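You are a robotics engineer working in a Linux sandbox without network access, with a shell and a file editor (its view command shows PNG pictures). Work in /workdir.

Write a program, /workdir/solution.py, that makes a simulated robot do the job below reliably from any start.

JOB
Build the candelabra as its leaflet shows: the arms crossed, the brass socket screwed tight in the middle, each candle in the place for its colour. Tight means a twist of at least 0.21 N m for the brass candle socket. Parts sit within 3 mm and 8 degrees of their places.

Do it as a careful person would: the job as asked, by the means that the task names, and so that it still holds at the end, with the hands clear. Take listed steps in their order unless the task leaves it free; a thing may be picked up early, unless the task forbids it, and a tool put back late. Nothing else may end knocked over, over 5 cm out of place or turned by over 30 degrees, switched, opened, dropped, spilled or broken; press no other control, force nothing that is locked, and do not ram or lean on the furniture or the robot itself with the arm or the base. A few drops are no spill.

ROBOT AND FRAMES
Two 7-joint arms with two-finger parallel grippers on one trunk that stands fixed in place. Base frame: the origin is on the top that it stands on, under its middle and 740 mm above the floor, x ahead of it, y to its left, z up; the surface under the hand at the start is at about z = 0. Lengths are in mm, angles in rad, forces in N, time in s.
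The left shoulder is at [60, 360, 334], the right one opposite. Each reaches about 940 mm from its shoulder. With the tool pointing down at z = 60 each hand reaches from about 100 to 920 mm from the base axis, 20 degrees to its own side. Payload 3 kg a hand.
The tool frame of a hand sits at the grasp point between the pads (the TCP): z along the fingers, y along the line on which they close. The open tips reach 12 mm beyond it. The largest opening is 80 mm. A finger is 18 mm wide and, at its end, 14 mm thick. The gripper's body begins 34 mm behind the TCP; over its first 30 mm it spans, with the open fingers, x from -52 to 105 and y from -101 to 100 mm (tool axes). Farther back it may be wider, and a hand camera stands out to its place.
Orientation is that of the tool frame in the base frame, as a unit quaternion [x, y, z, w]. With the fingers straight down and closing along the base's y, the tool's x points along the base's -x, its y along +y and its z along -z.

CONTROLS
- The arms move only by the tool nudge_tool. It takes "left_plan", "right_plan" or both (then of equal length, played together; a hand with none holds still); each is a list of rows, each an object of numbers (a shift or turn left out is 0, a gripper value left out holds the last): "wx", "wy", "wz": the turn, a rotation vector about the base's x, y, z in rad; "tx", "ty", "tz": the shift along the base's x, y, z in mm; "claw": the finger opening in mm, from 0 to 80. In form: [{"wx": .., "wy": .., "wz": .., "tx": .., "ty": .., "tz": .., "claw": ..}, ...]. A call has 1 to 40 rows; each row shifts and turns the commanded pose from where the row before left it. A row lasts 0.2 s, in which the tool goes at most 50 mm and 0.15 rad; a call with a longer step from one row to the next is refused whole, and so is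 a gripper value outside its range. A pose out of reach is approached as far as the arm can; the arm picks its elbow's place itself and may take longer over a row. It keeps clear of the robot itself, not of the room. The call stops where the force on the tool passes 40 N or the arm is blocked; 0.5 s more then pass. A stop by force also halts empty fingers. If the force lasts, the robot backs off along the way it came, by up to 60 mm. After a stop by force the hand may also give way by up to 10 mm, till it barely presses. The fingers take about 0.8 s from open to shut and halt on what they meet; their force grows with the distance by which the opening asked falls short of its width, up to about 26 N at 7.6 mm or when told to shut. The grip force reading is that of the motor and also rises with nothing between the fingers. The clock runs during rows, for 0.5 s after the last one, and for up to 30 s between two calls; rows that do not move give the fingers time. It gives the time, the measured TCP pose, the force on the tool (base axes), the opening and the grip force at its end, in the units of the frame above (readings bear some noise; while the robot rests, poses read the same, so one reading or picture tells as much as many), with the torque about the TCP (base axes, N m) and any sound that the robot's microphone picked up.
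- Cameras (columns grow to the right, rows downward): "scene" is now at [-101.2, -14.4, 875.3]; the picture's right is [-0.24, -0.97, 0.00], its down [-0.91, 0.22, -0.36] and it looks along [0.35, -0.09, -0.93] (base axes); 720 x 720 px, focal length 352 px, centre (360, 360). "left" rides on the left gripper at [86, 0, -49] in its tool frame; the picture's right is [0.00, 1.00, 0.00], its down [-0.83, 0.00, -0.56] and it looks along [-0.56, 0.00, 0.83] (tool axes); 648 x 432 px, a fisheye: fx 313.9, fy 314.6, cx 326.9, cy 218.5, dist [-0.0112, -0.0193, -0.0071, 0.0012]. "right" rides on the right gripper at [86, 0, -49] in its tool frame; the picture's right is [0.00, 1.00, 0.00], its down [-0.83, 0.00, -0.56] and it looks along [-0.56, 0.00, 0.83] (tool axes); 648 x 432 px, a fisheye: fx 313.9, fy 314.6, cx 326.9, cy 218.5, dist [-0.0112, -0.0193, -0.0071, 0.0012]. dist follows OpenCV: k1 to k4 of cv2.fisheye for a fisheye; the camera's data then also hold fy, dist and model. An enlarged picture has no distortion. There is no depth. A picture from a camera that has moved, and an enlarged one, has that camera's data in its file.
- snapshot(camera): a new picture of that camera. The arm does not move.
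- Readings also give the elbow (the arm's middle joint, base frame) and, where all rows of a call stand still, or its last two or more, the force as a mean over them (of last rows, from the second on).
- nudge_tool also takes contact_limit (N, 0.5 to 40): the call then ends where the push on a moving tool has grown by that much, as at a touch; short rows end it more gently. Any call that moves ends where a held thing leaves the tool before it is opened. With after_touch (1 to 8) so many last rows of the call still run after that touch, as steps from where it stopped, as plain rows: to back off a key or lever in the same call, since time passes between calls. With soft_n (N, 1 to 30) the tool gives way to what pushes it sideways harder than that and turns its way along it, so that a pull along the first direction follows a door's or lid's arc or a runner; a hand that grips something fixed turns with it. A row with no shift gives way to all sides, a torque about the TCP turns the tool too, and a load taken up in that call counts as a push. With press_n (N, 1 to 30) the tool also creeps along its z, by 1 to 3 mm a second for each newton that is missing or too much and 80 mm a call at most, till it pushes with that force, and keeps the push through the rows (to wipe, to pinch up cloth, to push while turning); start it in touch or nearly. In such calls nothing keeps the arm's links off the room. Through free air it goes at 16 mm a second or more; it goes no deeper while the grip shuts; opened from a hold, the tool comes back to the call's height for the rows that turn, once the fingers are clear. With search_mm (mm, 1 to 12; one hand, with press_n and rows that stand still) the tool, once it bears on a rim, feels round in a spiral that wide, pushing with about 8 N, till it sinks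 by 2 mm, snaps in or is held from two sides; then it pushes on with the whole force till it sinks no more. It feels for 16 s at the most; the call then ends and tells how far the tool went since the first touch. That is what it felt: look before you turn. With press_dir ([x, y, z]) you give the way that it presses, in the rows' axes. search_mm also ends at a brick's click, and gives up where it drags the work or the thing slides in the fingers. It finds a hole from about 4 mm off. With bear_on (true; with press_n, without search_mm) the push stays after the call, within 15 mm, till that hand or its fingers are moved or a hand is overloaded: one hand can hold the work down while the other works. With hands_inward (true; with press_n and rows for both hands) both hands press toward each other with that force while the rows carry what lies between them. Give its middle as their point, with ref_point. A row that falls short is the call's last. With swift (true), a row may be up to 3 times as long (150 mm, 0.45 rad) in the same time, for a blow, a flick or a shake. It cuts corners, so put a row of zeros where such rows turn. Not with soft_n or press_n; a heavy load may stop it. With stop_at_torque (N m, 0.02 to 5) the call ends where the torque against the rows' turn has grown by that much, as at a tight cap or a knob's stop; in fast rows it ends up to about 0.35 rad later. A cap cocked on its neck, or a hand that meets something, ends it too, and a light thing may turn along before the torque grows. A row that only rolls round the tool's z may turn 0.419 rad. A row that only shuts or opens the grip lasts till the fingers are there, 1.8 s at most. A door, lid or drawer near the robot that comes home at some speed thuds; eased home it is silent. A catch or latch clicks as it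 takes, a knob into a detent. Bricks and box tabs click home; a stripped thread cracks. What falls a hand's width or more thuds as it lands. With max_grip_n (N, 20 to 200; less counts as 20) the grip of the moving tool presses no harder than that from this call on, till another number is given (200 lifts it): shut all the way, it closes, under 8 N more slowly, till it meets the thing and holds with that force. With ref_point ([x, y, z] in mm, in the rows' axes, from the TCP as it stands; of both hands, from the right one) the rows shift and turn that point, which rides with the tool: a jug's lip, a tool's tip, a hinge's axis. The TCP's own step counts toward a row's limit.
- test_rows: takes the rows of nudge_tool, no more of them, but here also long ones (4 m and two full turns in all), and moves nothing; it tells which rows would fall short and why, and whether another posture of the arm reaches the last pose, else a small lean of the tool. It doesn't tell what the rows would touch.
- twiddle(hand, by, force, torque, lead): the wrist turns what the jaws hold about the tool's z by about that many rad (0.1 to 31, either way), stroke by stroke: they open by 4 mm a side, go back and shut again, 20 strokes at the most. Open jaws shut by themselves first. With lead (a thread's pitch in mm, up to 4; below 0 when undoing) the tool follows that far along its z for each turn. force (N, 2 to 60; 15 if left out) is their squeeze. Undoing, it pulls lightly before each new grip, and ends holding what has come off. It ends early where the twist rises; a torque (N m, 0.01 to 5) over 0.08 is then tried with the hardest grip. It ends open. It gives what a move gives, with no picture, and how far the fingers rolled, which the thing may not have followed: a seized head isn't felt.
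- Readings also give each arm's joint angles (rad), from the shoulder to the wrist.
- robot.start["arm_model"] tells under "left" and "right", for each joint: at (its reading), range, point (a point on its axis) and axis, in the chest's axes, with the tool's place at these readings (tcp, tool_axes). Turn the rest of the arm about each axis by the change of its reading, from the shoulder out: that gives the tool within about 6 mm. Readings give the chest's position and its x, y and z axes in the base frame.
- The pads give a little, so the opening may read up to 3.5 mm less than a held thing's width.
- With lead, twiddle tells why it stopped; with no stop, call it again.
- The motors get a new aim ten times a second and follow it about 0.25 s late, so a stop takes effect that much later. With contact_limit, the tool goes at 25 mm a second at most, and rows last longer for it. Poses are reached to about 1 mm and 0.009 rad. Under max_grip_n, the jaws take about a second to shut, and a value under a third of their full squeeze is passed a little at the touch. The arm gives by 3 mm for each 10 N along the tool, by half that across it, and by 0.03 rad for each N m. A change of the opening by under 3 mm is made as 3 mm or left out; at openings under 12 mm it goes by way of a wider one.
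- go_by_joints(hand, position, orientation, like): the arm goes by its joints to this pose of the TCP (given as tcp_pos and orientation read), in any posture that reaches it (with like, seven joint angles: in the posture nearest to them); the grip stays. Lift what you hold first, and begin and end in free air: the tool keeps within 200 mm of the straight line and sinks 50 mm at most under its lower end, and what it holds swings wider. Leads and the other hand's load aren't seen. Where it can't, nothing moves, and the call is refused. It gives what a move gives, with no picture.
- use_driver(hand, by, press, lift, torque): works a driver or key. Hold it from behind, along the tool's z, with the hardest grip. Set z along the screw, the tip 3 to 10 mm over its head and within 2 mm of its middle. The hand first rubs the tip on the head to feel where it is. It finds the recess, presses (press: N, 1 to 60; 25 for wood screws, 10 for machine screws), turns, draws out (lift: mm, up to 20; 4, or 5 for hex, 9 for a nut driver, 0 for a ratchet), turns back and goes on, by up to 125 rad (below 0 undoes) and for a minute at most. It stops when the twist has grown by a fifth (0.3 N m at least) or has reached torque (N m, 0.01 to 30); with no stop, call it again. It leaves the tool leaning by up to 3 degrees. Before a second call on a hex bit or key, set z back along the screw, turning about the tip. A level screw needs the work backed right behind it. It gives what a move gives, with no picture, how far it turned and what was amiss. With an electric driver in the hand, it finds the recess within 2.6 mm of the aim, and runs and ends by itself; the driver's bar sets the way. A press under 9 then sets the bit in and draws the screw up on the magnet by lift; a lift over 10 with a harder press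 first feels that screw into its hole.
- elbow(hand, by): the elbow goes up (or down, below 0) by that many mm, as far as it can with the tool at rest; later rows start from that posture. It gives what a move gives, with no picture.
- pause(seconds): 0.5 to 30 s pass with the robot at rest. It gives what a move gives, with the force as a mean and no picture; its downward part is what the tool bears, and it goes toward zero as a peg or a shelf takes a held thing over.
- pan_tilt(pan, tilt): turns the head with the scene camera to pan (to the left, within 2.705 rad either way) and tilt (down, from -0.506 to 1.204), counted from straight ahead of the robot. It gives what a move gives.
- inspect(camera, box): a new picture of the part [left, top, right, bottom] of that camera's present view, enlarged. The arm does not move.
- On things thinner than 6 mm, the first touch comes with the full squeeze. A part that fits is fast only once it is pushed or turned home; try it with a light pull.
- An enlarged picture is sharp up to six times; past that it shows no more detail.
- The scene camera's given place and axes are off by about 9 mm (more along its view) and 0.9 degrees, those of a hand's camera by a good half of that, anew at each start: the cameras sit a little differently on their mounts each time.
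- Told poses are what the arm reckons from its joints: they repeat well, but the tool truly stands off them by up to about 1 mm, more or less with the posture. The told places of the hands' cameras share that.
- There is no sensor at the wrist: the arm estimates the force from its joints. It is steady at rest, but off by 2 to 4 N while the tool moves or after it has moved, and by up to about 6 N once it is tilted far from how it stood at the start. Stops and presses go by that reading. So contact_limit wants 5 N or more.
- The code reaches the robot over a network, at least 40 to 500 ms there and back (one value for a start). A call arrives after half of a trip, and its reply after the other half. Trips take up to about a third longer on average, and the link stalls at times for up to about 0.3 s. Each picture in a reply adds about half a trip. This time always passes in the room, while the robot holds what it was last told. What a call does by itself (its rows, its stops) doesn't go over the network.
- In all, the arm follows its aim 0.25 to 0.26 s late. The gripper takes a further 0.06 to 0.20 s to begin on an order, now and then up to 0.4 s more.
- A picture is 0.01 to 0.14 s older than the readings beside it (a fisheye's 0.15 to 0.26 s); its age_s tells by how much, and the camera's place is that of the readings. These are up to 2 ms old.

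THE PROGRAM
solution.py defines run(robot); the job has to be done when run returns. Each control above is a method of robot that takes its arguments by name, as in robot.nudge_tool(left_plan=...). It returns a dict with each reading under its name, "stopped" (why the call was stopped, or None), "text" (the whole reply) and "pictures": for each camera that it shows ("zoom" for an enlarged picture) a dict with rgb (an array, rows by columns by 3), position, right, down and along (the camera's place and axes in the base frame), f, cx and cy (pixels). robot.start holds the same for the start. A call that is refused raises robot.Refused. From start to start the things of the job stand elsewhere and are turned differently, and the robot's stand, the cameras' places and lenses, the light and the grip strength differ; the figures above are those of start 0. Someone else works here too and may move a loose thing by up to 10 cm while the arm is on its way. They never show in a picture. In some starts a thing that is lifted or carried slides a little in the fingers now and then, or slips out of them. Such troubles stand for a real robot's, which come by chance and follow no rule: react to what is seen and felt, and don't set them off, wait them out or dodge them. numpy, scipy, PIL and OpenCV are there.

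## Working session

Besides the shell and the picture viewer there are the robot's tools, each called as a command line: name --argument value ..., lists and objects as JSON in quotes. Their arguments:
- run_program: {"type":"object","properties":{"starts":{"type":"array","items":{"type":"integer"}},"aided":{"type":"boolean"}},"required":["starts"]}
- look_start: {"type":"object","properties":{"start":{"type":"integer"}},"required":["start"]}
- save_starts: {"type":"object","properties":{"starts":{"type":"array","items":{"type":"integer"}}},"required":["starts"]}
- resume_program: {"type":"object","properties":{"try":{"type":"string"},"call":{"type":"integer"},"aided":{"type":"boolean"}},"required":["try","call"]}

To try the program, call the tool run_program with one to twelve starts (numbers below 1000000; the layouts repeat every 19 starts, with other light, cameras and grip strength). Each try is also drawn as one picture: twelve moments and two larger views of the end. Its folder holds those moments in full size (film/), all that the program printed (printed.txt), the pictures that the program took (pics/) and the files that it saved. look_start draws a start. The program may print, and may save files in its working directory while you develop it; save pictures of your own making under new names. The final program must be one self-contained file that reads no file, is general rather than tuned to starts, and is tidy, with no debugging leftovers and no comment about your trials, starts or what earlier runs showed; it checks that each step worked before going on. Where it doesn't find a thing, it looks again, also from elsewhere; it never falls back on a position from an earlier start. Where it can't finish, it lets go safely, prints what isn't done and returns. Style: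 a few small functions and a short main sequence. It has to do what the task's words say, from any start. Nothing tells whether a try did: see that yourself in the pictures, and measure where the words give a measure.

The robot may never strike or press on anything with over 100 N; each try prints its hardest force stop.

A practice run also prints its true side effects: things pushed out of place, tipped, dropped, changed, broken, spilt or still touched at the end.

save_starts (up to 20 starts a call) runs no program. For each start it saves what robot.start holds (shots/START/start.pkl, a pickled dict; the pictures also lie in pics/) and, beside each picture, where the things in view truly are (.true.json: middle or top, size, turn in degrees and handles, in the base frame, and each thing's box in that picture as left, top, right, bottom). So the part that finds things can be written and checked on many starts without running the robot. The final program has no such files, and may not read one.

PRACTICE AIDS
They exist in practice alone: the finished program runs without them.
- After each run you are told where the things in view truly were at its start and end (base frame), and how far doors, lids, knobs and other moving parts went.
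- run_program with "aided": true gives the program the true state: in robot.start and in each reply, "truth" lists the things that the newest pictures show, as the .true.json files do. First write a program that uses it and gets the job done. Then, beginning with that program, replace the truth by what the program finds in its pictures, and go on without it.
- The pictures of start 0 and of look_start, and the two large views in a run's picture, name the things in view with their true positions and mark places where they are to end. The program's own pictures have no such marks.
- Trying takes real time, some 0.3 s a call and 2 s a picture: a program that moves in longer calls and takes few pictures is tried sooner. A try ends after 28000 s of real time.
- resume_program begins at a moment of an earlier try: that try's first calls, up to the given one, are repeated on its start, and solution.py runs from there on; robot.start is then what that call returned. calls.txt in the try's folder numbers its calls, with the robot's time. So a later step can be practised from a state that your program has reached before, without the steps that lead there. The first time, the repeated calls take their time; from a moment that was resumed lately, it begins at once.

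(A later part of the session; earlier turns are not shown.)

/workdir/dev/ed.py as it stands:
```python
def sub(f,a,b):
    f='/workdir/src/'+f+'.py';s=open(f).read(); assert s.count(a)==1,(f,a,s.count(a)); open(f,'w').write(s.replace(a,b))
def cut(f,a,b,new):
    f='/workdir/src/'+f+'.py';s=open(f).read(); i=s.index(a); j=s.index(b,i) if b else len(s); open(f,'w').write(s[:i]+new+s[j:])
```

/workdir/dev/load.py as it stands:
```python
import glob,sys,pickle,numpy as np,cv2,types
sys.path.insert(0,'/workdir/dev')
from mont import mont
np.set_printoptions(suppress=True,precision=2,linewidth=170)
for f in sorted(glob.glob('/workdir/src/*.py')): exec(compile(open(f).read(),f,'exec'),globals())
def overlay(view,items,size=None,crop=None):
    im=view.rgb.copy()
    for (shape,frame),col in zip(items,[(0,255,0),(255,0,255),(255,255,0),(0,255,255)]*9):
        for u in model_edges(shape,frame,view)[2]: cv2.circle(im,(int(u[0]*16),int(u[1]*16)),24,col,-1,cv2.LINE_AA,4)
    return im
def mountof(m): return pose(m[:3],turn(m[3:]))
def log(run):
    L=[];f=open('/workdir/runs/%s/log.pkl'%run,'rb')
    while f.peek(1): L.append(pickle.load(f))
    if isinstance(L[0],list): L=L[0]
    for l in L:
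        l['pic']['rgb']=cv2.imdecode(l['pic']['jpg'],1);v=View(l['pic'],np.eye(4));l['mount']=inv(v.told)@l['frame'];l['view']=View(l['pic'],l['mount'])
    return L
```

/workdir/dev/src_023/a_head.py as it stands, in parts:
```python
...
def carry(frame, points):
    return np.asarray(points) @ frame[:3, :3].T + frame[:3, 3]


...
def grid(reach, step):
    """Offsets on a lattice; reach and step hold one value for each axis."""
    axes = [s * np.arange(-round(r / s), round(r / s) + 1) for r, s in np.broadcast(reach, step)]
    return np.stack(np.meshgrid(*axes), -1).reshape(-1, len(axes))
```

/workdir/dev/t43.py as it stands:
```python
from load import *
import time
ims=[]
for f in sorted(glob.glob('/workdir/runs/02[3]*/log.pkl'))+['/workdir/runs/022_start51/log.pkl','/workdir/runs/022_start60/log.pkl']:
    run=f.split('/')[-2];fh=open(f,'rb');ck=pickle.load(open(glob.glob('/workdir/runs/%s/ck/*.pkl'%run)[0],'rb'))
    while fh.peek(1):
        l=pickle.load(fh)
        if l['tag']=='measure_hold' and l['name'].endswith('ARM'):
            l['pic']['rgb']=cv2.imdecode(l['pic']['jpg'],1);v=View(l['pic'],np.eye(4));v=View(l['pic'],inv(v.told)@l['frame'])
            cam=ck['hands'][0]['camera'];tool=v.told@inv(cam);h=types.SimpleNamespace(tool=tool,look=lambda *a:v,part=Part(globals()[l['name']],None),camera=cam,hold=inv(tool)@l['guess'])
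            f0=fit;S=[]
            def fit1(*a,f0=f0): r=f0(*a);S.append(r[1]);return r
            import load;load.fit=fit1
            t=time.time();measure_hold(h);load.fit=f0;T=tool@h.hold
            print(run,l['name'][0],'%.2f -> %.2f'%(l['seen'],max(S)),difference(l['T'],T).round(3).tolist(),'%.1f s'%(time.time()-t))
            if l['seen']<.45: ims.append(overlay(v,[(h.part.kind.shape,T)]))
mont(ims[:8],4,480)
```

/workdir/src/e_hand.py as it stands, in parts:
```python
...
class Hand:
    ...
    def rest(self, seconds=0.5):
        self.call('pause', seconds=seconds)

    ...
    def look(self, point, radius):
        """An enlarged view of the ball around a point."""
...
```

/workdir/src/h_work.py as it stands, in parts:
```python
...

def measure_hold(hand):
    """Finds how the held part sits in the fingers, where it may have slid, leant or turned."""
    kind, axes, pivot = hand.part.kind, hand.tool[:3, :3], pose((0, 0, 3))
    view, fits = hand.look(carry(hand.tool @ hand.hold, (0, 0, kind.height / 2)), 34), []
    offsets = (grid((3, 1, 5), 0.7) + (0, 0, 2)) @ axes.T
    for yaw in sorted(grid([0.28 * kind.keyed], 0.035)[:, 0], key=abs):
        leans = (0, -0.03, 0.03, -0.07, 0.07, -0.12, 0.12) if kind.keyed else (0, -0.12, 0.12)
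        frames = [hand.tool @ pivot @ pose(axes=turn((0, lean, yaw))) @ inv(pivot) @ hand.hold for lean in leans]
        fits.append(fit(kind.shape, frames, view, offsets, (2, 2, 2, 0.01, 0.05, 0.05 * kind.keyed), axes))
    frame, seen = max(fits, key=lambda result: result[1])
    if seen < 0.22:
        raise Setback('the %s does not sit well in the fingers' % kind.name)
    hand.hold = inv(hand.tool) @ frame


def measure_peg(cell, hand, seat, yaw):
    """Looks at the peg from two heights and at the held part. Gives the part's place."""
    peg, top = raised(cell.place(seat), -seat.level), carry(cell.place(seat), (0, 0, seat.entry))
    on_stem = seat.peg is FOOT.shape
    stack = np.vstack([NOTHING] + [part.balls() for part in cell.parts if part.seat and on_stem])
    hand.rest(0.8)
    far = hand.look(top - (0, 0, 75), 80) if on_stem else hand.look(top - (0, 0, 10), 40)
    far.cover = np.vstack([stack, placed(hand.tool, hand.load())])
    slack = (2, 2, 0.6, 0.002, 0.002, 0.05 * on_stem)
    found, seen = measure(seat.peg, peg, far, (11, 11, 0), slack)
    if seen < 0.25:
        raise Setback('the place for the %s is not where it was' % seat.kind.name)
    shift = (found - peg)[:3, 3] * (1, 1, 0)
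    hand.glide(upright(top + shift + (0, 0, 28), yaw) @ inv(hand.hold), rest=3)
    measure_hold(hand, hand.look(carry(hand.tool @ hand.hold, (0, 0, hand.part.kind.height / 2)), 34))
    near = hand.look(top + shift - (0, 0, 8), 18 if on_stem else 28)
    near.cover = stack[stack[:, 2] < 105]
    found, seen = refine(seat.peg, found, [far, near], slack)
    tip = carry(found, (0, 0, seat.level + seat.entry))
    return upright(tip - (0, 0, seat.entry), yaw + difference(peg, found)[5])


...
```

View /workdir/dev/a.png

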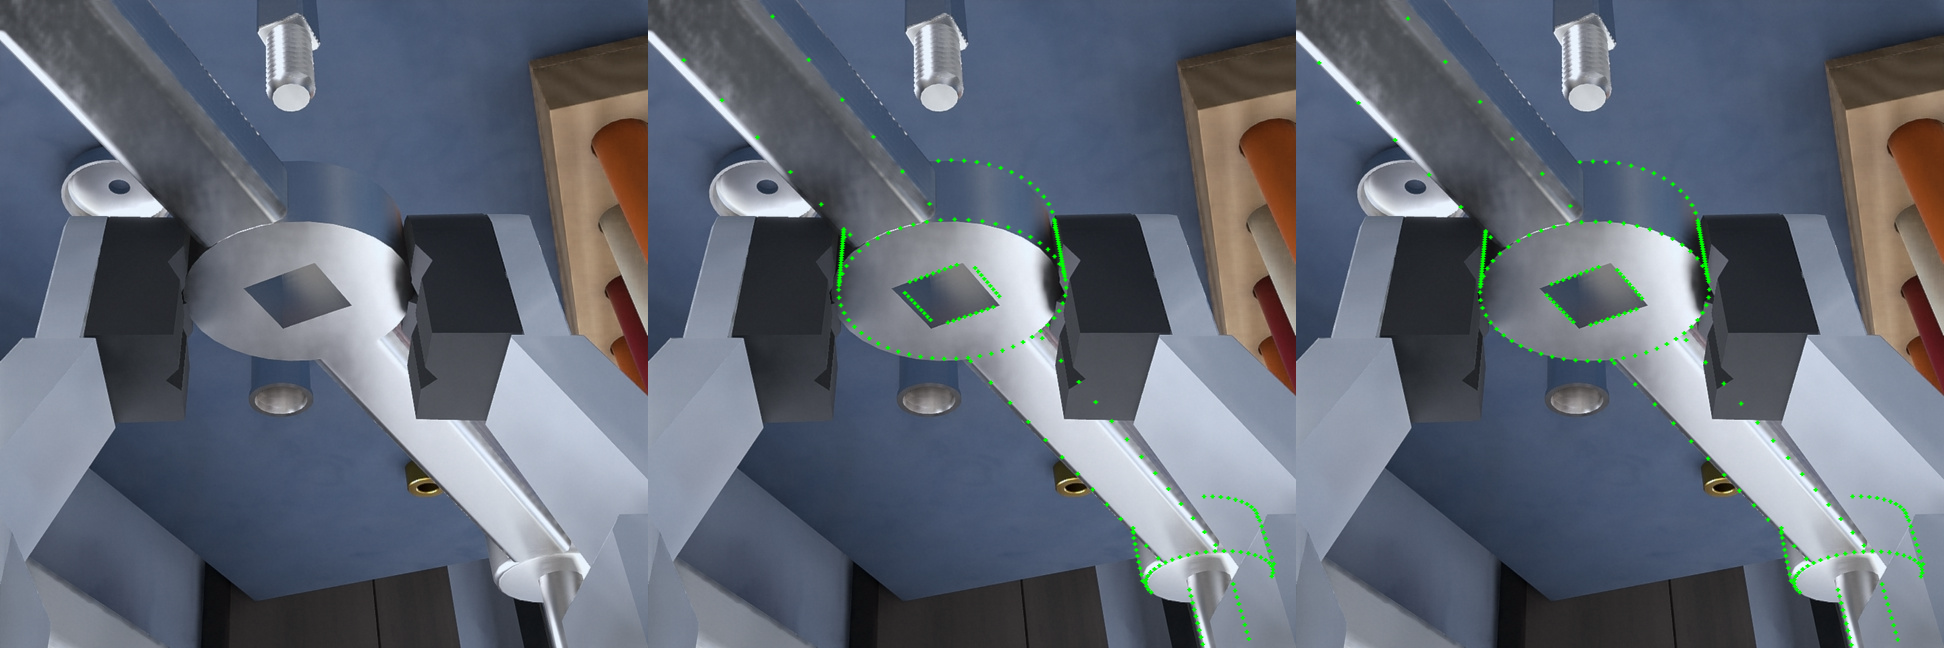

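```bash
cd /workdir/dev; cat > e8.py <<'E'
from ed import *
sub('h_work','grid((3, 1, 5), 0.7)','grid((3, 2, 5), 0.7)')
sub('h_work','''    measure_hold(hand, hand.look(carry(hand.tool @ hand.hold, (0, 0, hand.part.kind.height / 2)), 34))
''','''    measure_hold(hand)
''')
sub('h_work','''    hand.rest(0.8)
''','''    hand.rest(0.8)
    if seat.kind.keyed:
        measure_hold(hand)
''')
E
python e8.py;  OMP_NUM_THREADS=1 python t43.py | awk '{printf "%s %s %s %s %s | ", $1,$2,$3,$5,$(NF-1)}'; echo; ./w 023_start109 120 135 260;  ./w 023_start109 158 167 260; ./w 023_start103 815 824 260
```

```text
023_start100 L 0.56 0.57 3.8 | 023_start100 S 0.51 0.51 3.5 | 023_start103 L 0.49 0.53 3.8 | 023_start103 S 0.27 0.54 4.7 | 023_start103 S 0.53 0.53 3.7 | 023_start109 L 0.50 0.50 3.6 | 023_start109 S 0.54 0.54 3.9 | 023_start110 L 0.37 0.42 4.1 | 023_start110 S 0.48 0.48 3.6 | 023_start113 L 0.23 0.52 3.7 | 023_start113 S 0.52 0.50 3.6 | 023_start95 L 0.50 0.50 3.5 | 023_start95 S 0.50 0.51 3.8 | 023_start96 L 0.47 0.46 4.3 | 023_start96 S 0.45 0.45 3.9 | 023_start97 L 0.53 0.53 3.9 | 023_start97 S 0.49 0.49 3.7 | 023_start98 L 0.44 0.44 3.7 | 023_start98 S 0.64 0.64 3.9 | 023_start99 L 0.50 0.49 4.8 | 023_start99 S 0.53 0.52 4.2 | 022_start51 L 0.48 0.48 5.5 | 022_start51 L 0.34 0.49 3.6 | 022_start51 L 0.36 0.47 3.8 | 022_start51 S 0.51 0.51 4.1 | 022_start60 L 0.57 0.57 3.9 | 022_start60 S 0.64 0.64 3.9 | 022_start60 S 0.41 0.62 3.9 | 
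123 TAKE left short arm cost 6.3 at [36.03 143.63] -> [530. 340. 0.]
124 l claw=44.0 -> [356.6 220.8 369.1] F [2.5 -0.9 0.5] gap 44.0 0.0 
125 go_by l [466.67 132.09 272.16] -> [466.9 131.8 271.7] F [4.0 1.0 -1.0] gap 44.0 0.1 q [0.16 -0.29 0.45 2.65 -1.17 0.55 -1.17] 
126 go_by l [124.56 144.15 131.65] -> [124.8 144.8 131.3] F [0.5 -1.3 2.5] gap 44.0 0.0 q [-0.09 -0.1 0.87 2.89 -2.33 -0.46 -2.36] 
127 go left {'position': [36.56 144.15 65.65]} REFUSED it found no way there; nothing moved
128 go_by l [83.25 150.52 95.23] -> [83.3 150.8 94.9] F [1.5 -0.8 1.7] gap 44.0 0.1 q [0.04 0.08 0.97 2.88 -2.54 -0.24 -1.95] 
129 go left {'position': [36.56 144.15 65.65]} REFUSED it found no way there; nothing moved
130 l by=[-46.68 -6.37 -29.58 -0.05 0.02 0.] -> [67.7 149.2 84.3] F [1.3 0.8 -0.3] gap 44.0 0.1 left hand out of reach approached as far as the arm can: row 1 (row 1: the arm would meet the robot's body; short by 8.0 mm and 0.0 rad)
130 PRINT Setback: the left arm did not get through
130 RECOVER 
130 CHECKPOINT 130 recover
132 go_by l [107.4 149.62 114.33] -> [106.8 149.8 114.7] F [1.4 -0.1 0.5] gap 44.0 0.0 q [-0.06 -0.03 0.95 2.88 -2.45 -0.37 -2.14] 
133 go_by l [414.62 -75.64 254.93] -> [414.7 -75.7 254.3] F [1.4 -0.5 -0.3] gap 44.0 0.0 q [0.03 0.06 0.93 2.34 -1.29 0.62 -1.01] 
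134 go_by l [344.58 -63.84 369.34] -> [344.2 -64.2 369.4] F [1.7 -1.3 0.3] gap 44.0 0.1 q [0.11 0.13 0.91 1.82 -0.08 1.58 0.07] 
158 TAKE left short arm cost 6.5 at [35.9 143.54] -> [530. 340. 0.]
159 go_by l [328.32 52.39 241.06] -> [328.4 52.1 241.0] F [3.3 0.8 1.4] gap 44.0 0.1 q [0.6 -0.31 0.56 2.77 -1.35 0.85 0.76] 
160 go left {'position': [36.43 144.06 65.65]} REFUSED it found no way there; nothing moved
161 go_by l [196.19 33.22 103.75] -> [195.4 33.2 103.6] F [4.6 -0.4 2.6] gap 44.0 0.1 q [0.47 -0.03 0.73 2.83 -2.04 0.41 1.17] 
162 go left {'position': [36.43 144.06 65.65]} REFUSED it found no way there; nothing moved
163 go_by l [106.64 77.01 67.87] -> [106.2 77.5 68.1] F [2.0 -0.8 1.4] gap 44.0 0.1 q [0.28 0.11 0.94 2.86 -2.42 0.2 1.4] 
164 go left {'position': [36.43 144.06 65.65]} REFUSED it found no way there; nothing moved
165 l by=[-70.21 67.04 -2.22 0.14 0.3 -0.21] -> [43.4 136.5 64.4] F [2.9 0.0 0.6] gap 44.0 0.1 left hand out of reach approached as far as the arm can: row 4 (row 4: the arm would meet the robot's body; short by 10.0 mm and 0.035 rad)
165 PRINT Setback: the left arm did not get through
165 RECOVER 
165 CHECKPOINT 165 recover
167 go_by l [131.32 136.33 130.56] -> [131.4 136.4 130.5] F [-0.1 1.2 2.1] gap 44.0 0.1 q [-0.15 -0.11 0.93 2.88 -2.29 -0.44 0.77] 
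815 r by=[72.11 -68.63 35.42 -0.3 -0.08 -0.01] -> [228.1 -590.4 93.7] F [1.5 -0.1 -2.1] gap 45.2 21.7 
816 go right {'position': [272.48 -617.08 138.13]} REFUSED it found no way there; nothing moved
817 r by=[44.33 -26.38 43.84 -0.11 -0.03 -0.06] -> [273.1 -616.7 138.4] F [1.5 -1.0 -3.6] gap 45.2 21.9 
818 go right {'position': [300.95 -521.75 166.98]} REFUSED it found no way there; nothing moved
819 go right {'position': [293.68 -594.82 161.42]} REFUSED it found no way there; nothing moved
820 r by=[21.21 22.26 23.28 0.11 0.02 -0.03] -> [293.4 -594.2 161.3] F [1.5 0.2 -2.4] gap 45.2 22.0 
821 go right {'position': [300.95 -521.75 166.98]} REFUSED it found no way there; nothing moved
822 r by=[7.26 73.07 5.56 0.31 0.06 0.1] -> [300.1 -532.2 165.2] F [2.1 -0.4 -1.4] gap 45.2 21.6 right hand out of reach approached as far as the arm can: row 4 (row 4: joint 5 6 at its end (1 is at the shoulder); short by 11.0 mm and 0.052 rad)
822 PRINT Setback: the right arm did not get through
822 RECOVER 
822 CHECKPOINT 822 recover
824 go right {'position': [387.93 -532.01 231.03]} REFUSED it found no way there; nothing moved
```

```bash
cd /workdir; wc -l src/*; cat src/a_head* src/b_shapes* src/c_vision*
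```

```text
   95 src/a_head.py
  114 src/b_shapes.py
  146 src/c_vision.py
  156 src/d_arms.py
  133 src/e_hand.py
  110 src/f_parts.py
  397 src/g_cell.py
  274 src/h_work.py
  215 src/i_survey.py
   34 src/j_calibrate.py
  141 src/k_main.py
 1815 total
"""Builds the candelabra of the leaflet with two arms and their hand cameras.

Lengths are in mm, angles in rad. A pose is a 4 x 4 matrix in the base frame.
"""
from collections import Counter
from copy import copy
from dataclasses import dataclass
from itertools import accumulate, chain as concatenated, groupby, islice, product

import cv2
import numpy as np
from numpy.linalg import inv, norm
from scipy.optimize import least_squares
from scipy.sparse.csgraph import dijkstra
from scipy.spatial.distance import cdist
from scipy.spatial.transform import Rotation


class Setback(Exception):
    """A step went wrong in a way that another try may mend."""


# ---------------------------------------------------------------- geometry

def pose(at=(0, 0, 0), axes=np.eye(3)):
    result = np.eye(4)
    result[:3, :3], result[:3, 3] = axes, at
    return result


def turn(vector):
    return Rotation.from_rotvec(vector).as_matrix()


def about(axis, angle):
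    """Rotation matrices about x (0), y (1) or z (2), for one angle or many."""
    i, j = (axis + 1) % 3, (axis + 2) % 3
    result = np.zeros(np.shape(angle) + (3, 3))
    result[..., axis, axis] = 1
    result[..., i, i] = result[..., j, j] = np.cos(angle)
    result[..., j, i], result[..., i, j] = np.sin(angle), -np.sin(angle)
    return result


def upright(at, yaw=0.0):
    return pose(at, about(2, yaw))


def shifted(frame, by):
    return pose(frame[:3, 3] + by, frame[:3, :3])


def raised(frame, by):
    return shifted(frame, (0, 0, by))


def rolled(frame, by):
    return pose(frame[:3, 3], about(2, by) @ frame[:3, :3])


def carry(frame, points):
    return np.asarray(points) @ frame[:3, :3].T + frame[:3, 3]


def yaw_of(frame):
    return bearing(frame[:, 0])


def bearing(vector):
    return np.arctan2(vector[1], vector[0])


def lean_of(frame):
    return np.arccos(np.clip(frame[2, 2], -1, 1))


def unit(vectors):
    return vectors / np.maximum(norm(vectors, axis=-1, keepdims=True), 1e-9)


def difference(start, end):
    """The shift and the rotation vector that take one pose to another."""
    return np.r_[end[:3, 3] - start[:3, 3], Rotation.from_matrix(end[:3, :3] @ start[:3, :3].T).as_rotvec()]


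def label(frame):
    return (np.round(frame, 2) + 0.0).tobytes()


def grid(reach, step):
    """Offsets on a lattice; reach and step hold one value for each axis."""
    axes = [s * np.arange(-round(r / s), round(r / s) + 1) for r, s in np.broadcast(reach, step)]
    return np.stack(np.meshgrid(*axes), -1).reshape(-1, len(axes))


# ---------------------------------------------------------------- shapes of the parts

def ring(radius, z):
    """Points and tangents of a level circle."""
    angle = np.linspace(0, 2 * np.pi, int(np.clip(4 * radius, 24, 60)), endpoint=False)
    c, s = np.cos(angle), np.sin(angle)
    return np.c_[radius * c, radius * s, z + 0 * c], np.c_[-s, c, 0 * c]


def line(start, end):
    count = int(np.clip(norm(end - start), 8, 30))
    return np.linspace(start, end, count + 4)[2:-2], np.tile(unit(end - start), (count, 1))


def joined(edges):
    return tuple(map(np.vstack, zip(*edges)))


class Turned:
    """A round solid. Outside and bore are profiles of (radius, height); rims are its sharp circles."""

    def __init__(self, outside, rims, bore=((0, 0),)):
        self.outside, self.bore = np.array(outside, float).T, np.array(bore, float).T
        self.rims = joined([ring(*rim) for rim in rims])

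    def holds(self, points):
        radius, z = norm(points[..., :2], axis=-1), points[..., 2]
        outer = np.interp(z, *self.outside[::-1], left=0, right=0)
        return (radius < outer - 0.15) & (radius > np.interp(z, *self.bore[::-1]) - 0.01)

    def edges(self, eye):
        """The rims, and the outline where the lines of sight graze the solid."""
        z = np.linspace(*self.outside[1, [0, -1]], 26)[1:-1]
        below, radius, above = (np.interp(z + dz, *self.outside[::-1]) for dz in (-0.01, 0, 0.01))
        slope = (above - below) / 0.02
        cosine = (radius + slope * (eye[2] - z)) / max(norm(eye[:2]), 1e-6)
        z, radius, slope, cosine = (np.tile(v[abs(cosine) < 1], 2) for v in (z, radius, slope, cosine))
        angle = np.arctan2(eye[1], eye[0]) + np.arccos(cosine) * np.repeat([1, -1], len(z) // 2)
        points = np.c_[radius * np.cos(angle), radius * np.sin(angle), z]
        tangents = unit(np.cross(np.c_[np.cos(angle), np.sin(angle), -slope], eye - points))
        return joined([self.rims, (points, tangents)])


class Block:
    """A box around the z axis. Only the edges of its top are looked for."""

    def __init__(self, length, width, bottom, top):
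        self.low, self.high = np.array([-length / 2, -width / 2, bottom]), np.array([length / 2, width / 2, top])
        corners = self.high * np.array([(1, 1, 1), (-1, 1, 1), (-1, -1, 1), (1, -1, 1)])
        self.lines = joined(map(line, corners, np.roll(corners, 1, 0)))

    def holds(self, points):
        return ((points > self.low + 0.05) & (points < self.high - 0.05)).all(-1)

    def edges(self, eye):
        return self.lines


class Sheet:
    """A leaning sheet that stands on the y axis. Its bottom edge and the lower part of its sides are looked for."""

    def __init__(self, width, slant):
        left = np.array([0, width / 2, 0])
        self.lines = joined([line(left, 0 * left), line(-left, 0 * left), line(left, left + slant / 2), line(-left, slant / 2 - left)])

    def holds(self, points):
        return np.zeros(points.shape[:-1], bool)

    def edges(self, eye):
        return self.lines


class Compound:
    """Solids in a row, each given with its place along x."""

    def __init__(self, *pieces):
        self.pieces = [(solid, np.array([x, 0, 0])) for solid, x in pieces]

    def holds(self, points):
        return np.any([solid.holds(points - at) for solid, at in self.pieces], 0)

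    def edges(self, eye):
        found = [(solid.edges(eye - at), at) for solid, at in self.pieces]
        return joined([(points + at, tangents) for (points, tangents), at in found])


def socket_shape(cup, mouth):
    return Turned([(11.5, 0), (11.5, 3), (8, 6), (8, 11), (cup - 0.9, 15), (cup, 19), (cup, 36.3), (cup + 1, 38.5), (cup + 1, 40)],
                  [(11.5, 0), (11.5, 3), (8, 6), (4.2, 0), (cup - 0.9, 15), (cup + 1, 40), (mouth, 40)],
                  [(4.2, 0), (4.2, 14), (0, 14.1), (0, 18), (mouth - 1, 18.1), (mouth - 1, 38), (mouth, 40)])


def bead_shape(face, belly, height):
    z = np.linspace(0, height, 13)
    radius = np.sqrt(belly ** 2 - (belly ** 2 - face ** 2) * (2 * z / height - 1) ** 2)
    return Turned(np.c_[radius, z], product((face, 6.33), (0, height)), [(6.33, 0)])


def arm_shape(reach):
    return Compound((HUB, 0), (Block(9.7, 9.7, 5, 9), 0), (Block(2 * reach, 10.6, 0, 8.3), 0), (ARM_END, reach), (ARM_END, -reach))


BASE = Turned([(54.7, 0), (54.7, 5.7), (46, 11), (44.2, 13.6), (20, 22), (14, 26), (15, 29.5)], [(54.7, 5.7), (44.25, 13.6), (15, 29.5)])
THREAD = Turned([(3.98, 120), (3.98, 132.3), (3, 134)], [(3, 134)])
HUB = Turned([(13.96, 0), (13.96, 9)], [(13.96, 0), (13.96, 9)])
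PIN = Turned([(3.96, 3), (3.96, 14.3), (2.8, 16)], [(2.8, 16)])
ARM_END = Turned([(12, 0), (12, 8.2), (11.3, 9), (3.96, 9.01), (3.96, 23.3), (2.8, 25)], [(11.9, 0), (11.55, 8.6), (2.8, 25)])
DISH = Turned([(22.9, 0), (22.9, 9)], [(22.92, 9), (21.57, 9), (4.54, 3)], [(4.5, 0), (4.5, 3), (21.6, 3.5), (21.6, 9)])
RING = Turned([(11.9, 0), (11.9, 11.5), (11.45, 12)], [(11.87, 0.2), (11.44, 12), (6.81, 12)], [(6.4, 11.5), (6.81, 12)])
TAPER = Compound((Turned([(10.28, 0), (10.28, 77.9)], [(10.28, 0)]), 0), (Turned([(10.28, 77.9), (3.34, 90)], [(3.34, 90)]), 0),
                 (Turned([(0.63, 90), (0.63, 97.9)], [(0.63, 97.9)]), 0))
STEM = Compound((Block(8.82, 8.82, 29.5, 119.5), 0), (THREAD, 0))
SLANT = np.array([160, 0, 277])
LEAFLET = Sheet(425, SLANT)
# ---------------------------------------------------------------- fitting shapes to pictures

class View:
    """A picture with its camera; mount is the camera's true pose in its told one."""

    def __init__(self, picture, mount):
        axes = np.column_stack([picture['right'], picture['down'], picture['along']])
        self.told = pose(picture['position'], Rotation.from_matrix(axes).as_matrix())
        self.frame = self.told @ mount
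        self.eye = self.frame[:3, 3]
        self.rgb = picture['rgb']
        self.focus = np.array([picture['f'], picture.get('fy', picture['f'])])
        self.centre = np.array([picture['cx'], picture['cy']])
        self.fisheye = picture['dist'] if picture.get('model') == 'fisheye' else None
        self.blurs = {}
        self.cover = np.zeros((0, 4))

    def bent(self, angle):
        """Distance from the picture's centre, in focal lengths, of a ray at this angle."""
        if self.fisheye is None:
            return np.tan(np.minimum(angle, 1.5))
        return angle * (1 + sum(k * angle ** (2 * n + 2) for n, k in enumerate(self.fisheye)))

    def project(self, points):
        local = (points - self.eye) @ self.frame[:3, :3]
        if self.fisheye is None:
            return self.centre + self.focus * local[..., :2] / np.maximum(local[..., 2:], 1)
        angle = np.arctan2(norm(local[..., :2], axis=-1, keepdims=True), local[..., 2:])
        return self.centre + self.focus * unit(local[..., :2]) * self.bent(np.minimum(angle, 1.35))

    def rays(self, pixels):
        flat = (pixels - self.centre) / self.focus
        angles = np.linspace(0, 1.35, 2000)
        angle = np.interp(norm(flat, axis=-1, keepdims=True), self.bent(angles), angles)
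        return np.concatenate([unit(flat) * np.sin(angle), np.cos(angle)], -1) @ self.frame[:3, :3].T

    def on_level(self, pixels, z):
        rays = self.rays(pixels)
        return self.eye + rays * (z - self.eye[2]) / np.minimum(rays[..., 2:], -0.02)

    def shows(self, pixels):
        return ((pixels > 2) & (pixels < np.array(self.rgb.shape[1::-1]) - 3)).all(-1)

    def covered(self, points):
        """Marks the points that lie in or behind a ball of the cover."""
        rays, centres = unit(points - self.eye), self.cover[:, :3] - self.eye
        depth = np.clip(rays @ centres.T, 0, norm(points - self.eye, axis=1, keepdims=True))
        return (norm(depth[..., None] * rays[:, None] - centres, axis=2) < self.cover[:, 3]).any(1)

    def pixels_per_mm(self, point):
        return self.focus[0] / norm(point - self.eye)

    def edge_map(self, blur):
        """The structure tensor (xx, xy, yy) of the colours, scaled to the height of a step."""
        blur = round(max(blur, 0.8), 1)
        if blur not in self.blurs:
            smooth = cv2.GaussianBlur(self.rgb.astype(np.float32), (0, 0), blur) * (1.25 * np.hypot(blur, 0.8))
            dx, dy = (cv2.Sobel(smooth, -1, a, 1 - a, ksize=1) for a in (1, 0))
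            self.blurs[blur] = np.dstack([(a * b).mean(2) for a, b in ((dx, dx), (dx, dy), (dy, dy))])
        return self.blurs[blur]

    def contrast(self, pixels, normals, blur):
        """Height of the step in colour across the normals, less that along them."""
        maps = pixels.astype(np.float32)
        xx, xy, yy = cv2.split(cv2.remap(self.edge_map(blur), maps, None, cv2.INTER_LINEAR))
        nx, ny = normals[..., 0], normals[..., 1]
        across = np.maximum(xx * nx * nx + 2 * xy * nx * ny + yy * ny * ny, 0)
        return np.maximum(np.sqrt(across) - 1.5 * np.sqrt(np.maximum(xx + yy - across, 0)), 0)


def model_edges(shape, frame, view):
    """The shape's edges that the view shows: points, tangents, pixels and normals in the picture."""
    eye = carry(inv(frame), view.eye)
    points, tangents = shape.edges(eye)
    hidden = shape.holds(points[:, None] + np.geomspace(0.6, 90, 24)[:, None] * unit(eye - points)[:, None]).any(1)
    points, tangents = carry(frame, points[~hidden]), tangents[~hidden] @ frame[:3, :3].T
    pixels = view.project(points)
    along = unit(view.project(points + 0.01 * tangents) - pixels)
    keep = view.shows(pixels) & ~view.covered(points)
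    return points[keep], tangents[keep], pixels[keep], along[keep, ::-1] * (1, -1)


def likely_poses(shape, frames, view, offsets, blur_mm, count):
    """The few shifted frames whose edges fall best on edges of the picture."""
    peaks = []
    for frame in frames:
        points, _, _, normals = model_edges(shape, frame, view)
        if len(points) < 12:
            continue
        every = slice(None, None, len(points) // 120 + 1)
        blur = blur_mm * view.pixels_per_mm(frame[:3, 3])
        contrast = np.vstack([view.contrast(view.project(points[every] + some[:, None]), normals[every], blur)
                              for some in np.array_split(offsets, len(offsets) // 4000 + 1)])
        score = (contrast / (contrast + 15)).mean(1)
        for _ in range(count):
            best = score.argmax()
            peaks.append((score[best], shifted(frame, offsets[best])))
            score[norm(offsets - offsets[best], axis=1) <= 3 * blur_mm] = -1
    return [frame for score, frame in sorted(peaks, key=lambda peak: -peak[0])[:count] if score > 0]


def edge_residuals(shape, frame, view, window):
    """For each model edge: its distance from the nearest strong edge, and how a move changes that."""
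    points, tangents, pixels, normals = model_edges(shape, frame, view)
    if not len(points):
        return np.zeros(0), np.zeros((0, 6))
    scale = view.pixels_per_mm(frame[:3, 3])
    width = max(window * scale, 2)
    steps = np.linspace(-width, width, 25)
    contrast = view.contrast(pixels[:, None] + steps[:, None] * normals[:, None], normals[:, None], 0.12 * scale)
    before, here, after = contrast[:, :-2], contrast[:, 1:-1], contrast[:, 2:]
    merit = np.sqrt(here) * np.exp(-(steps[1:-1] / width) ** 2) * ((here >= before) & (here >= after) & (here > 6))
    pick = np.arange(len(points)), merit.argmax(1)
    bend = np.minimum(before - 2 * here + after, -1e-6)[pick]
    found = steps[pick[1] + 1] + (steps[1] - steps[0]) * np.clip(0.5 * (before - after)[pick] / bend, -1, 1)
    planes = unit(np.cross(view.rays(pixels + found[:, None] * normals), tangents))
    distance = np.where(merit[pick] > 0, ((points - view.eye) * planes).sum(1), 99)
    return distance, np.hstack([planes, np.cross(points - frame[:3, 3], planes)])


def refine(shape, frame, views, slack, axes=np.eye(3), coarse=()):
    """Moves the frame till its edges fit. Slack tells how far it may shift along and turn about the axes."""
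    freedom = np.kron(np.eye(2), axes) * slack
    grain = max(1.0, 4 / min(view.pixels_per_mm(frame[:3, 3]) for view in views))
    moved, weight = np.zeros(6), np.zeros(1)
    for window in grain * np.array([*coarse, 0.9, 0.7, 0.5, 0.4, 0.4]):
        distance, slope = map(np.concatenate, zip(*(edge_residuals(shape, frame, v, window) for v in views)))
        if len(distance) < 12:
            return frame, 0.0
        slope, step = slope @ freedom, np.zeros(6)
        for _ in range(3):
            weight = 1 / (1 + ((distance + slope @ step) / (0.4 * window)) ** 2) ** 2
            trust = weight / 0.3 ** 2
            step = -np.linalg.solve((slope.T * trust) @ slope + np.eye(6), slope.T @ (trust * distance) + moved)
        moved += step
        change = freedom @ step
        frame = pose(frame[:3, 3] + change[:3], turn(change[3:]) @ frame[:3, :3])
    return frame, weight.mean()


def fit(shape, frames, view, offsets, slack, axes=np.eye(3), blur_mm=0.4, coarse=()):
    """Searches the offsets from the frames for the shape. Gives its pose and the share of its edges seen."""
    found = [refine(shape, frame, [view], slack, axes, coarse) for frame in likely_poses(shape, frames, view, offsets, blur_mm, 3)]
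    return max(found, key=lambda result: result[1], default=(frames[0], 0.0))
```

```bash
cd /workdir; cat src/d_arms* src/e_hand*
```

```text
# ---------------------------------------------------------------- the arms and the room they need

SIDES = {'right': -1, 'left': 1}
LOWEST = np.array([-2.862, -1.728, -2.862, 0.105, -2.862, -0.576, -3.648])
HIGHEST = np.array([2.862, 1.728, 2.862, 3.037, 2.862, 3.124, 2.077])
PARKED = np.array([-0.95, -0.5, 0, 2.35, 0, 0.3, 0])
CROSSROADS = np.array([(swing, 0, 0, 2.0, 0, 1.15, roll) for swing in (-0.9, 0, 0.9) for roll in (-2, 0)])
RETREATS = np.array([[(0, 0, 4), (4, 0, 3)], [(3, 3, 3), (3, -3, 3)], [(0, 4, 3), (0, -4, 3)], [(2, 0, 4), (4, 0, 1)]])
CHANCE = np.random.default_rng(0)
SHOULDER, UPPER_ARM, FOREARM, WRIST = np.array([(60, -360, 334), (82.5, 0, 316), (-82.5, 0, 384), (-88, 0, 207)])


def chain(start, end, radius, count):
    """Balls in a row. Bodies are given as balls: x, y, z and radius."""
    return np.c_[np.linspace(start, end, count), np.full(count, radius)]


def placed(frame, balls):
    centres = balls[:, :3] @ np.swapaxes(frame[..., :3, :3], -1, -2) + frame[..., None, :3, 3]
    return np.concatenate([centres, np.broadcast_to(balls[:, 3:], centres.shape[:-1] + (1,))], -1)


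def clearance(balls, obstacles):
    """The least gap to the obstacles, for one body or for each of many."""
    flat = balls.reshape(-1, 4)
    gaps = (cdist(flat[:, :3], obstacles[:, :3]) - obstacles[:, 3]).min(1) - flat[:, 3]
    return gaps.reshape(balls.shape[:-1]).min(-1)


FAR = 1e7
TABLE = np.array([(300, 0, -FAR, FAR)])
TRUNK = np.vstack([chain((0, 0, 20), (0, 0, 800), 42, 22), [(40, 0, 80, 42)]]
                  + [chain((60, y, 30), (60, y, 250), 76, 6) for y in (-360, 360)]
                  + [chain((-20, y - 30, 40), (-20, y + 30, 40), 85, 2) for y in (-360, 360)]
                  + [chain((85, y - 35, -15), (85, y + 35, -15), 50, 3) for y in (-360, 360)])
COLUMNS = {side: chain((62, 354 * sign, 30), (62, 354 * sign, 334), 76, 11) for side, sign in SIDES.items()}
PALM = np.vstack([chain((0, -87, -51), (0, 87, -51), 17, 13), chain((0, -78, -82), (0, 78, -82), 28, 7),
                  [(94, 0, -65, 21), (60, 0, -84, 14), (0, 60, -140, 32), (0, -60, -140, 32)],
                  chain((-42, -7, -56), (-42, 7, -56), 13, 2), [(-38, 0, -76, 20)],
                  chain((0, 0, -140), (0, 0, -215), 48, 3)])


def fingers(gap):
    return np.array([(0, side * (gap / 2 + out), z, radius) for side in (-1, 1)
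                     for out, z, radius in ((7, 5, 10), (8, -7, 11), (16, -24, 13))])


def pointing(heading, tilt=0.0):
    """Tool axes: the camera looks toward the heading, and the fingers lean that way by the tilt."""
    return about(2, heading) @ about(1, -tilt) @ np.diag([-1, 1, -1])


def forward(side, q):
    """The tool's pose and the arm's balls for one set of joint angles or for many."""
    mirror = np.array([1, -SIDES[side], 1])
    turns = list(accumulate((about(axis, q[..., n]) for n, axis in enumerate((2, 1, 2, 1, 2, 1, 2))), np.matmul))
    elbow = SHOULDER + turns[2] @ UPPER_ARM
    wrist = elbow + turns[3] @ FOREARM
    tool = np.zeros(q.shape[:-1] + (4, 4)) + np.eye(4)
    tool[..., :3, :3], tool[..., :3, 3] = turns[6] * np.outer(mirror, mirror), (wrist + turns[5] @ WRIST) * mirror
    links = [(elbow, 95), (wrist, 60), (wrist + 75 * turns[5][..., 1], 50), (wrist - 75 * turns[5][..., 1], 50)]
    links += [(wrist + turns[3] @ (0, 0, -back), 72) for back in (110, 200, 290)]
    links += [(SHOULDER + turns[2] @ (0, 0, up), 85) for up in (110, 220)]
    return tool, np.stack([np.insert(centre * mirror, 3, radius, -1) for centre, radius in links], -2)


def inverse(side, tool):
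    """All joint angles that reach a tool pose, in fine steps of the last joint."""
    mirror = np.array([1, -SIDES[side], 1])
    q7 = np.arange(LOWEST[6], HIGHEST[6], 0.02)
    hand = tool[:3, :3] * np.outer(mirror, mirror) @ about(2, -q7)
    span = tool[:3, 3] * mirror - hand @ WRIST - SHOULDER
    upper, fore = norm(UPPER_ARM), norm(FOREARM)
    with np.errstate(invalid='ignore'):
        q4 = np.arccos(((span ** 2).sum(1) - upper ** 2 - fore ** 2) / (2 * upper * fore))
        q4 += np.arctan2(UPPER_ARM[0], UPPER_ARM[2]) - np.arctan2(FOREARM[0], FOREARM[2])
        in_forearm, in_hand = about(1, -q4) @ UPPER_ARM + FOREARM, np.einsum('nji,nj->ni', hand, span)
        roll = np.arcsin(-in_hand[:, 1] / in_forearm[:, 0])
    found = []
    for q5, sign in product((roll, np.pi - roll), (1, -1)):
        q6 = np.arctan2(in_forearm[:, 0] * np.cos(q5), in_forearm[:, 2]) - np.arctan2(in_hand[:, 0], in_hand[:, 2])
        arm = hand @ about(1, -q6) @ about(2, -q5) @ about(1, -q4)
        found.append(np.c_[np.arctan2(sign * arm[:, 1, 2], sign * arm[:, 0, 2]), sign * np.arccos(np.clip(arm[:, 2, 2], -1, 1)),
                           np.arctan2(sign * arm[:, 2, 1], -sign * arm[:, 2, 0]), q4, q5, q6, q7])
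    q = (np.vstack(found) - LOWEST) % (2 * np.pi) + LOWEST
    return q[((q > LOWEST + 0.04) & (q < HIGHEST - 0.04)).all(1)]


def own_room(side, tool, arm):
    """How far the wrist and the palm stay outside the margins that the robot keeps around its bases."""
    palm = clearance(placed(tool, PALM), np.vstack(list(COLUMNS.values())))
    return np.minimum(clearance(arm[..., 1:2, :], COLUMNS[side]) - 94, palm - 22)


def posture(side, tool, obstacles, near=None):
    """The easiest clear joint angles for a tool pose, with their strain; infinite strain if there are none."""
    q = inverse(side, tool)[::2]
    if len(q):
        arm = forward(side, q)[1]
        room = own_room(side, tool, arm)
        strain = 5 * np.maximum(0.35 - np.minimum(q - LOWEST, HIGHEST - q), 0).sum(1) + 0.1 * np.maximum(20 - room, 0)
        strain += 0.4 * abs(q[:, [2, 4]]).sum(1) + 0.1 * abs(q[:, 6]) + 3 * np.maximum(1 - q[:, 3], 0)
        order = np.argsort(strain if near is None else strain + 2 * abs(q - near).sum(1))
        few = order[((room > -15) & (arm[:, 0, 2] > 330))[order]][:24:2]
        for n in few[clearance(arm[few], obstacles) > 8] if len(few) else ():
            return q[n], strain[n]
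    return None, np.inf


def retreats(side, q, direction, obstacles):
    """The postures on the way as the tool backs off along a line."""
    tool = forward(side, q)[0]
    for far in (50, 110, 180, 280):
        q = posture(side, shifted(tool, far * unit(direction)), obstacles, q)[0]
        if q is None:
            return
        yield q


def shortest(stops, tolls, room, margin):
    """The quickest way over the stops from the first to the second that keeps the margin where it can, or None."""
    need = np.minimum(room(stops) - 3, margin)
    lengths = cdist(stops, stops, 'chebyshev') + tolls + tolls[:, None]
    while True:
        before, way = dijkstra(lengths, indices=0, return_predecessors=True)[1], [1]
        while way[0] > 0:
            way.insert(0, before[way[0]])
        if way[0] < 0:
            return None
        for a, b in zip(way, way[1:]):
            if (room(np.linspace(stops[a], stops[b], int(lengths[a, b] / 0.07))) < need[[a, b]].min(0)).any():
                lengths[a, b] = lengths[b, a] = 0
                break
        else:
            return stops[way]


def route(side, start, goal, obstacles, load, trail):
    """A clear way between two postures, as postures between which the joints go straight, or None.

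    Where it is hard to find, the postures of earlier ways and random ones are tried too."""
    def room(q):
        tool, arm = forward(side, q)
        body = np.concatenate([arm, placed(tool, np.vstack([PALM, load]))], -2)
        return np.concatenate([clearance(body[..., None, :], obstacles), own_room(side, tool, arm)[..., None] + 10], -1)

    usual = [start, goal]
    for margin, known, directions in zip((20, 15, 10, 5), (CROSSROADS, trail, (), ()), RETREATS):
        usual += [q for q in known if room(q).min() > 4]
        usual += [q for end, direction in product((start, goal), directions)
                  for q in retreats(side, end, direction, obstacles) if room(q).min() > 4]
        detours = np.clip(CHANCE.choice(usual, 60) + CHANCE.normal(0, 0.02 * margin + 0.05, (60, 7)), LOWEST + 0.2, HIGHEST - 0.2)
        stops = np.vstack([usual, detours[room(detours).min(1) > margin + 8]])
        way = shortest(stops, np.where(np.arange(len(stops)) < len(usual), 0.3, 1.5), room, margin)
        if way is not None:
            return way
# ---------------------------------------------------------------- a hand

def row(step):
    return dict(zip(('tx', 'ty', 'tz', 'wx', 'wy', 'wz'), map(float, step)))


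class Hand:
    """One arm with its gripper and its camera."""

    def __init__(self, robot, side):
        self.robot, self.side = robot, side
        self.shoulder = SHOULDER * (1, -SIDES[side], 1)
        self.read(robot.start)
        self.aim, self.hover = self.tool, 0
        self.lens = robot.start['pictures'][side]
        self.camera = inv(self.tool) @ View(self.lens, np.eye(4)).told
        self.mount = np.eye(4)
        self.part = self.hold = self.span = None
        self.verdicts, self.trail = {}, []

    def read(self, reply):
        at, turned, self.joints, self.force, self.torque, self.gap = (
            np.array(reply['%s_%s' % (self.side, name)]) for name in
            ('tcp_pos', 'orientation', 'joint angles', 'ft_force', 'wrist_torque', 'finger_gap'))
        self.tool = pose(at, Rotation.from_quat(turned).as_matrix())

    def call(self, control, **arguments):
        reply = getattr(self.robot, control)(**arguments)
        self.read(reply)
        reply['stopped'] = reply['stopped'] or 'out of reach' in reply['text']
        if reply['stopped']:
            self.aim = self.tool
        if self.part and (self.gap < 0.6 * self.span or 'left the tool' in reply['text']):
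            kind, self.part = self.part.kind, None
            self.jaws(self.span + 12)
            raise Setback('the %s slipped out of the fingers' % kind.name)
        return reply

    def nudge(self, rows, **options):
        return self.call('nudge_tool', **{self.side + '_plan': rows}, **options)['stopped']

    def follow(self, poses, step=25, rest=0, **options):
        """Goes straight from pose to pose, step mm a row. Tells whether it came through without a stop."""
        rows = []
        for goal in poses:
            way, self.aim = difference(self.aim, goal), goal
            count = int(min(max(norm(way[:3]) / step, norm(way[3:]) / min(step / 150, 0.14)) + 1, 36))
            rows += [row(way / count)] * count
        rows += [{'tx': 0}] * rest
        return not any(self.nudge(rows[n:n + 40], **options) for n in range(0, len(rows), 40))

    def glide(self, goal, step=25, rest=0, **options):
        return self.follow([goal], step, rest, **options)

    def probe(self, depth, step, limit):
        """Goes straight down till the push has grown by the limit. Tells whether it went the whole depth."""
        start = self.aim
        through = self.glide(raised(start, -depth), step, contact_limit=limit)
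        self.aim = raised(start, -depth if through else (self.tool - start)[2, 3])
        return through

    def feel_in(self, push):
        """Feels round for the hole while the held part bears on its rim."""
        self.nudge([{'tx': 0}] * 2, press_n=push, search_mm=3)
        self.aim = self.tool

    def lift(self):
        """Goes straight up to the height from which the hand came down."""
        if self.aim[2, 3] < self.hover - 1:
            self.glide(raised(self.aim, self.hover - self.aim[2, 3]), 15)

    def go(self, q, goal):
        """Asks the robot to go to a pose by its joints. Tells whether it agreed."""
        try:
            self.call('go_by_joints', hand=self.side, position=goal[:3, 3].tolist(), like=q.tolist(),
                      orientation=Rotation.from_matrix(goal[:3, :3]).as_quat().tolist())
        except self.robot.Refused:
            return False
        return True

    def swing(self, start, end, goal=None):
        """Goes from posture to posture, in stages so short that the tool keeps near the straight line."""
        poses = forward(self.side, np.linspace(start, end, 15))[0]
        path, goal = poses[:, :3, 3], poses[-1] if goal is None else goal
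        bowed = norm(path - np.linspace(path[0], path[-1], 15), axis=1).max() > 150 or path[:, 2].min() < path[[0, -1], 2].min() - 35
        if bowed or not self.go(end, goal):
            if bowed or abs(end - start).max() > 0.5:
                self.swing(start, (start + end) / 2)
                return self.swing((start + end) / 2, end, goal)
            self.follow([poses[7], goal], 30)
        if norm(self.tool - goal) > 10:
            self.aim = self.tool
            raise Setback('the %s arm did not get through' % self.side)
        self.aim = goal

    def reaches(self, tool):
        """Asks the robot whether any posture of this arm reaches a pose."""
        if label(tool) not in self.verdicts:
            reply = self.robot.test_rows(**{self.side + '_plan': [row(difference(self.aim, tool))]})
            self.verdicts[label(tool)] = 'no clear posture' not in reply['text']
        return self.verdicts[label(tool)]

    def jaws(self, opening, **options):
        self.nudge([{'claw': float(np.clip(opening, 0, 80))}], **options)

    def rest(self, seconds=0.5):
        self.call('pause', seconds=seconds)

    def overview(self):
        return View(self.robot.snapshot(camera=self.side)['pictures'][self.side], self.mount)

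    def look(self, point, radius):
        """An enlarged view of the ball around a point."""
        lens = View(self.lens, self.mount)
        local = carry(lens.frame @ inv(self.tool @ self.camera @ self.mount), point)
        half = np.clip(radius * lens.pixels_per_mm(local), 54, 200)
        x, y = np.clip(lens.project(local), half, np.array(lens.rgb.shape[1::-1]) - half)
        reply = self.robot.inspect(camera=self.side, box=[int(x - half), int(y - half), int(x + half), int(y + half)])
        return View(reply['pictures']['zoom'], self.mount)

    def load(self):
        """The fingers and what they hold, as balls in the tool frame."""
        return np.vstack([fingers(self.gap)] + ([placed(self.hold, self.part.kind.balls)] if self.part else []))

    def body(self, joints=None):
        tool, arm = forward(self.side, self.joints if joints is None else joints)
        return np.vstack([arm, np.r_[self.shoulder, 125], placed(tool, np.vstack([PALM, self.load()]))])

    def heading_to(self, point):
        return bearing(point - self.shoulder)

    def parked(self):
        return norm(self.tool - forward(self.side, PARKED)[0]) < 15
```

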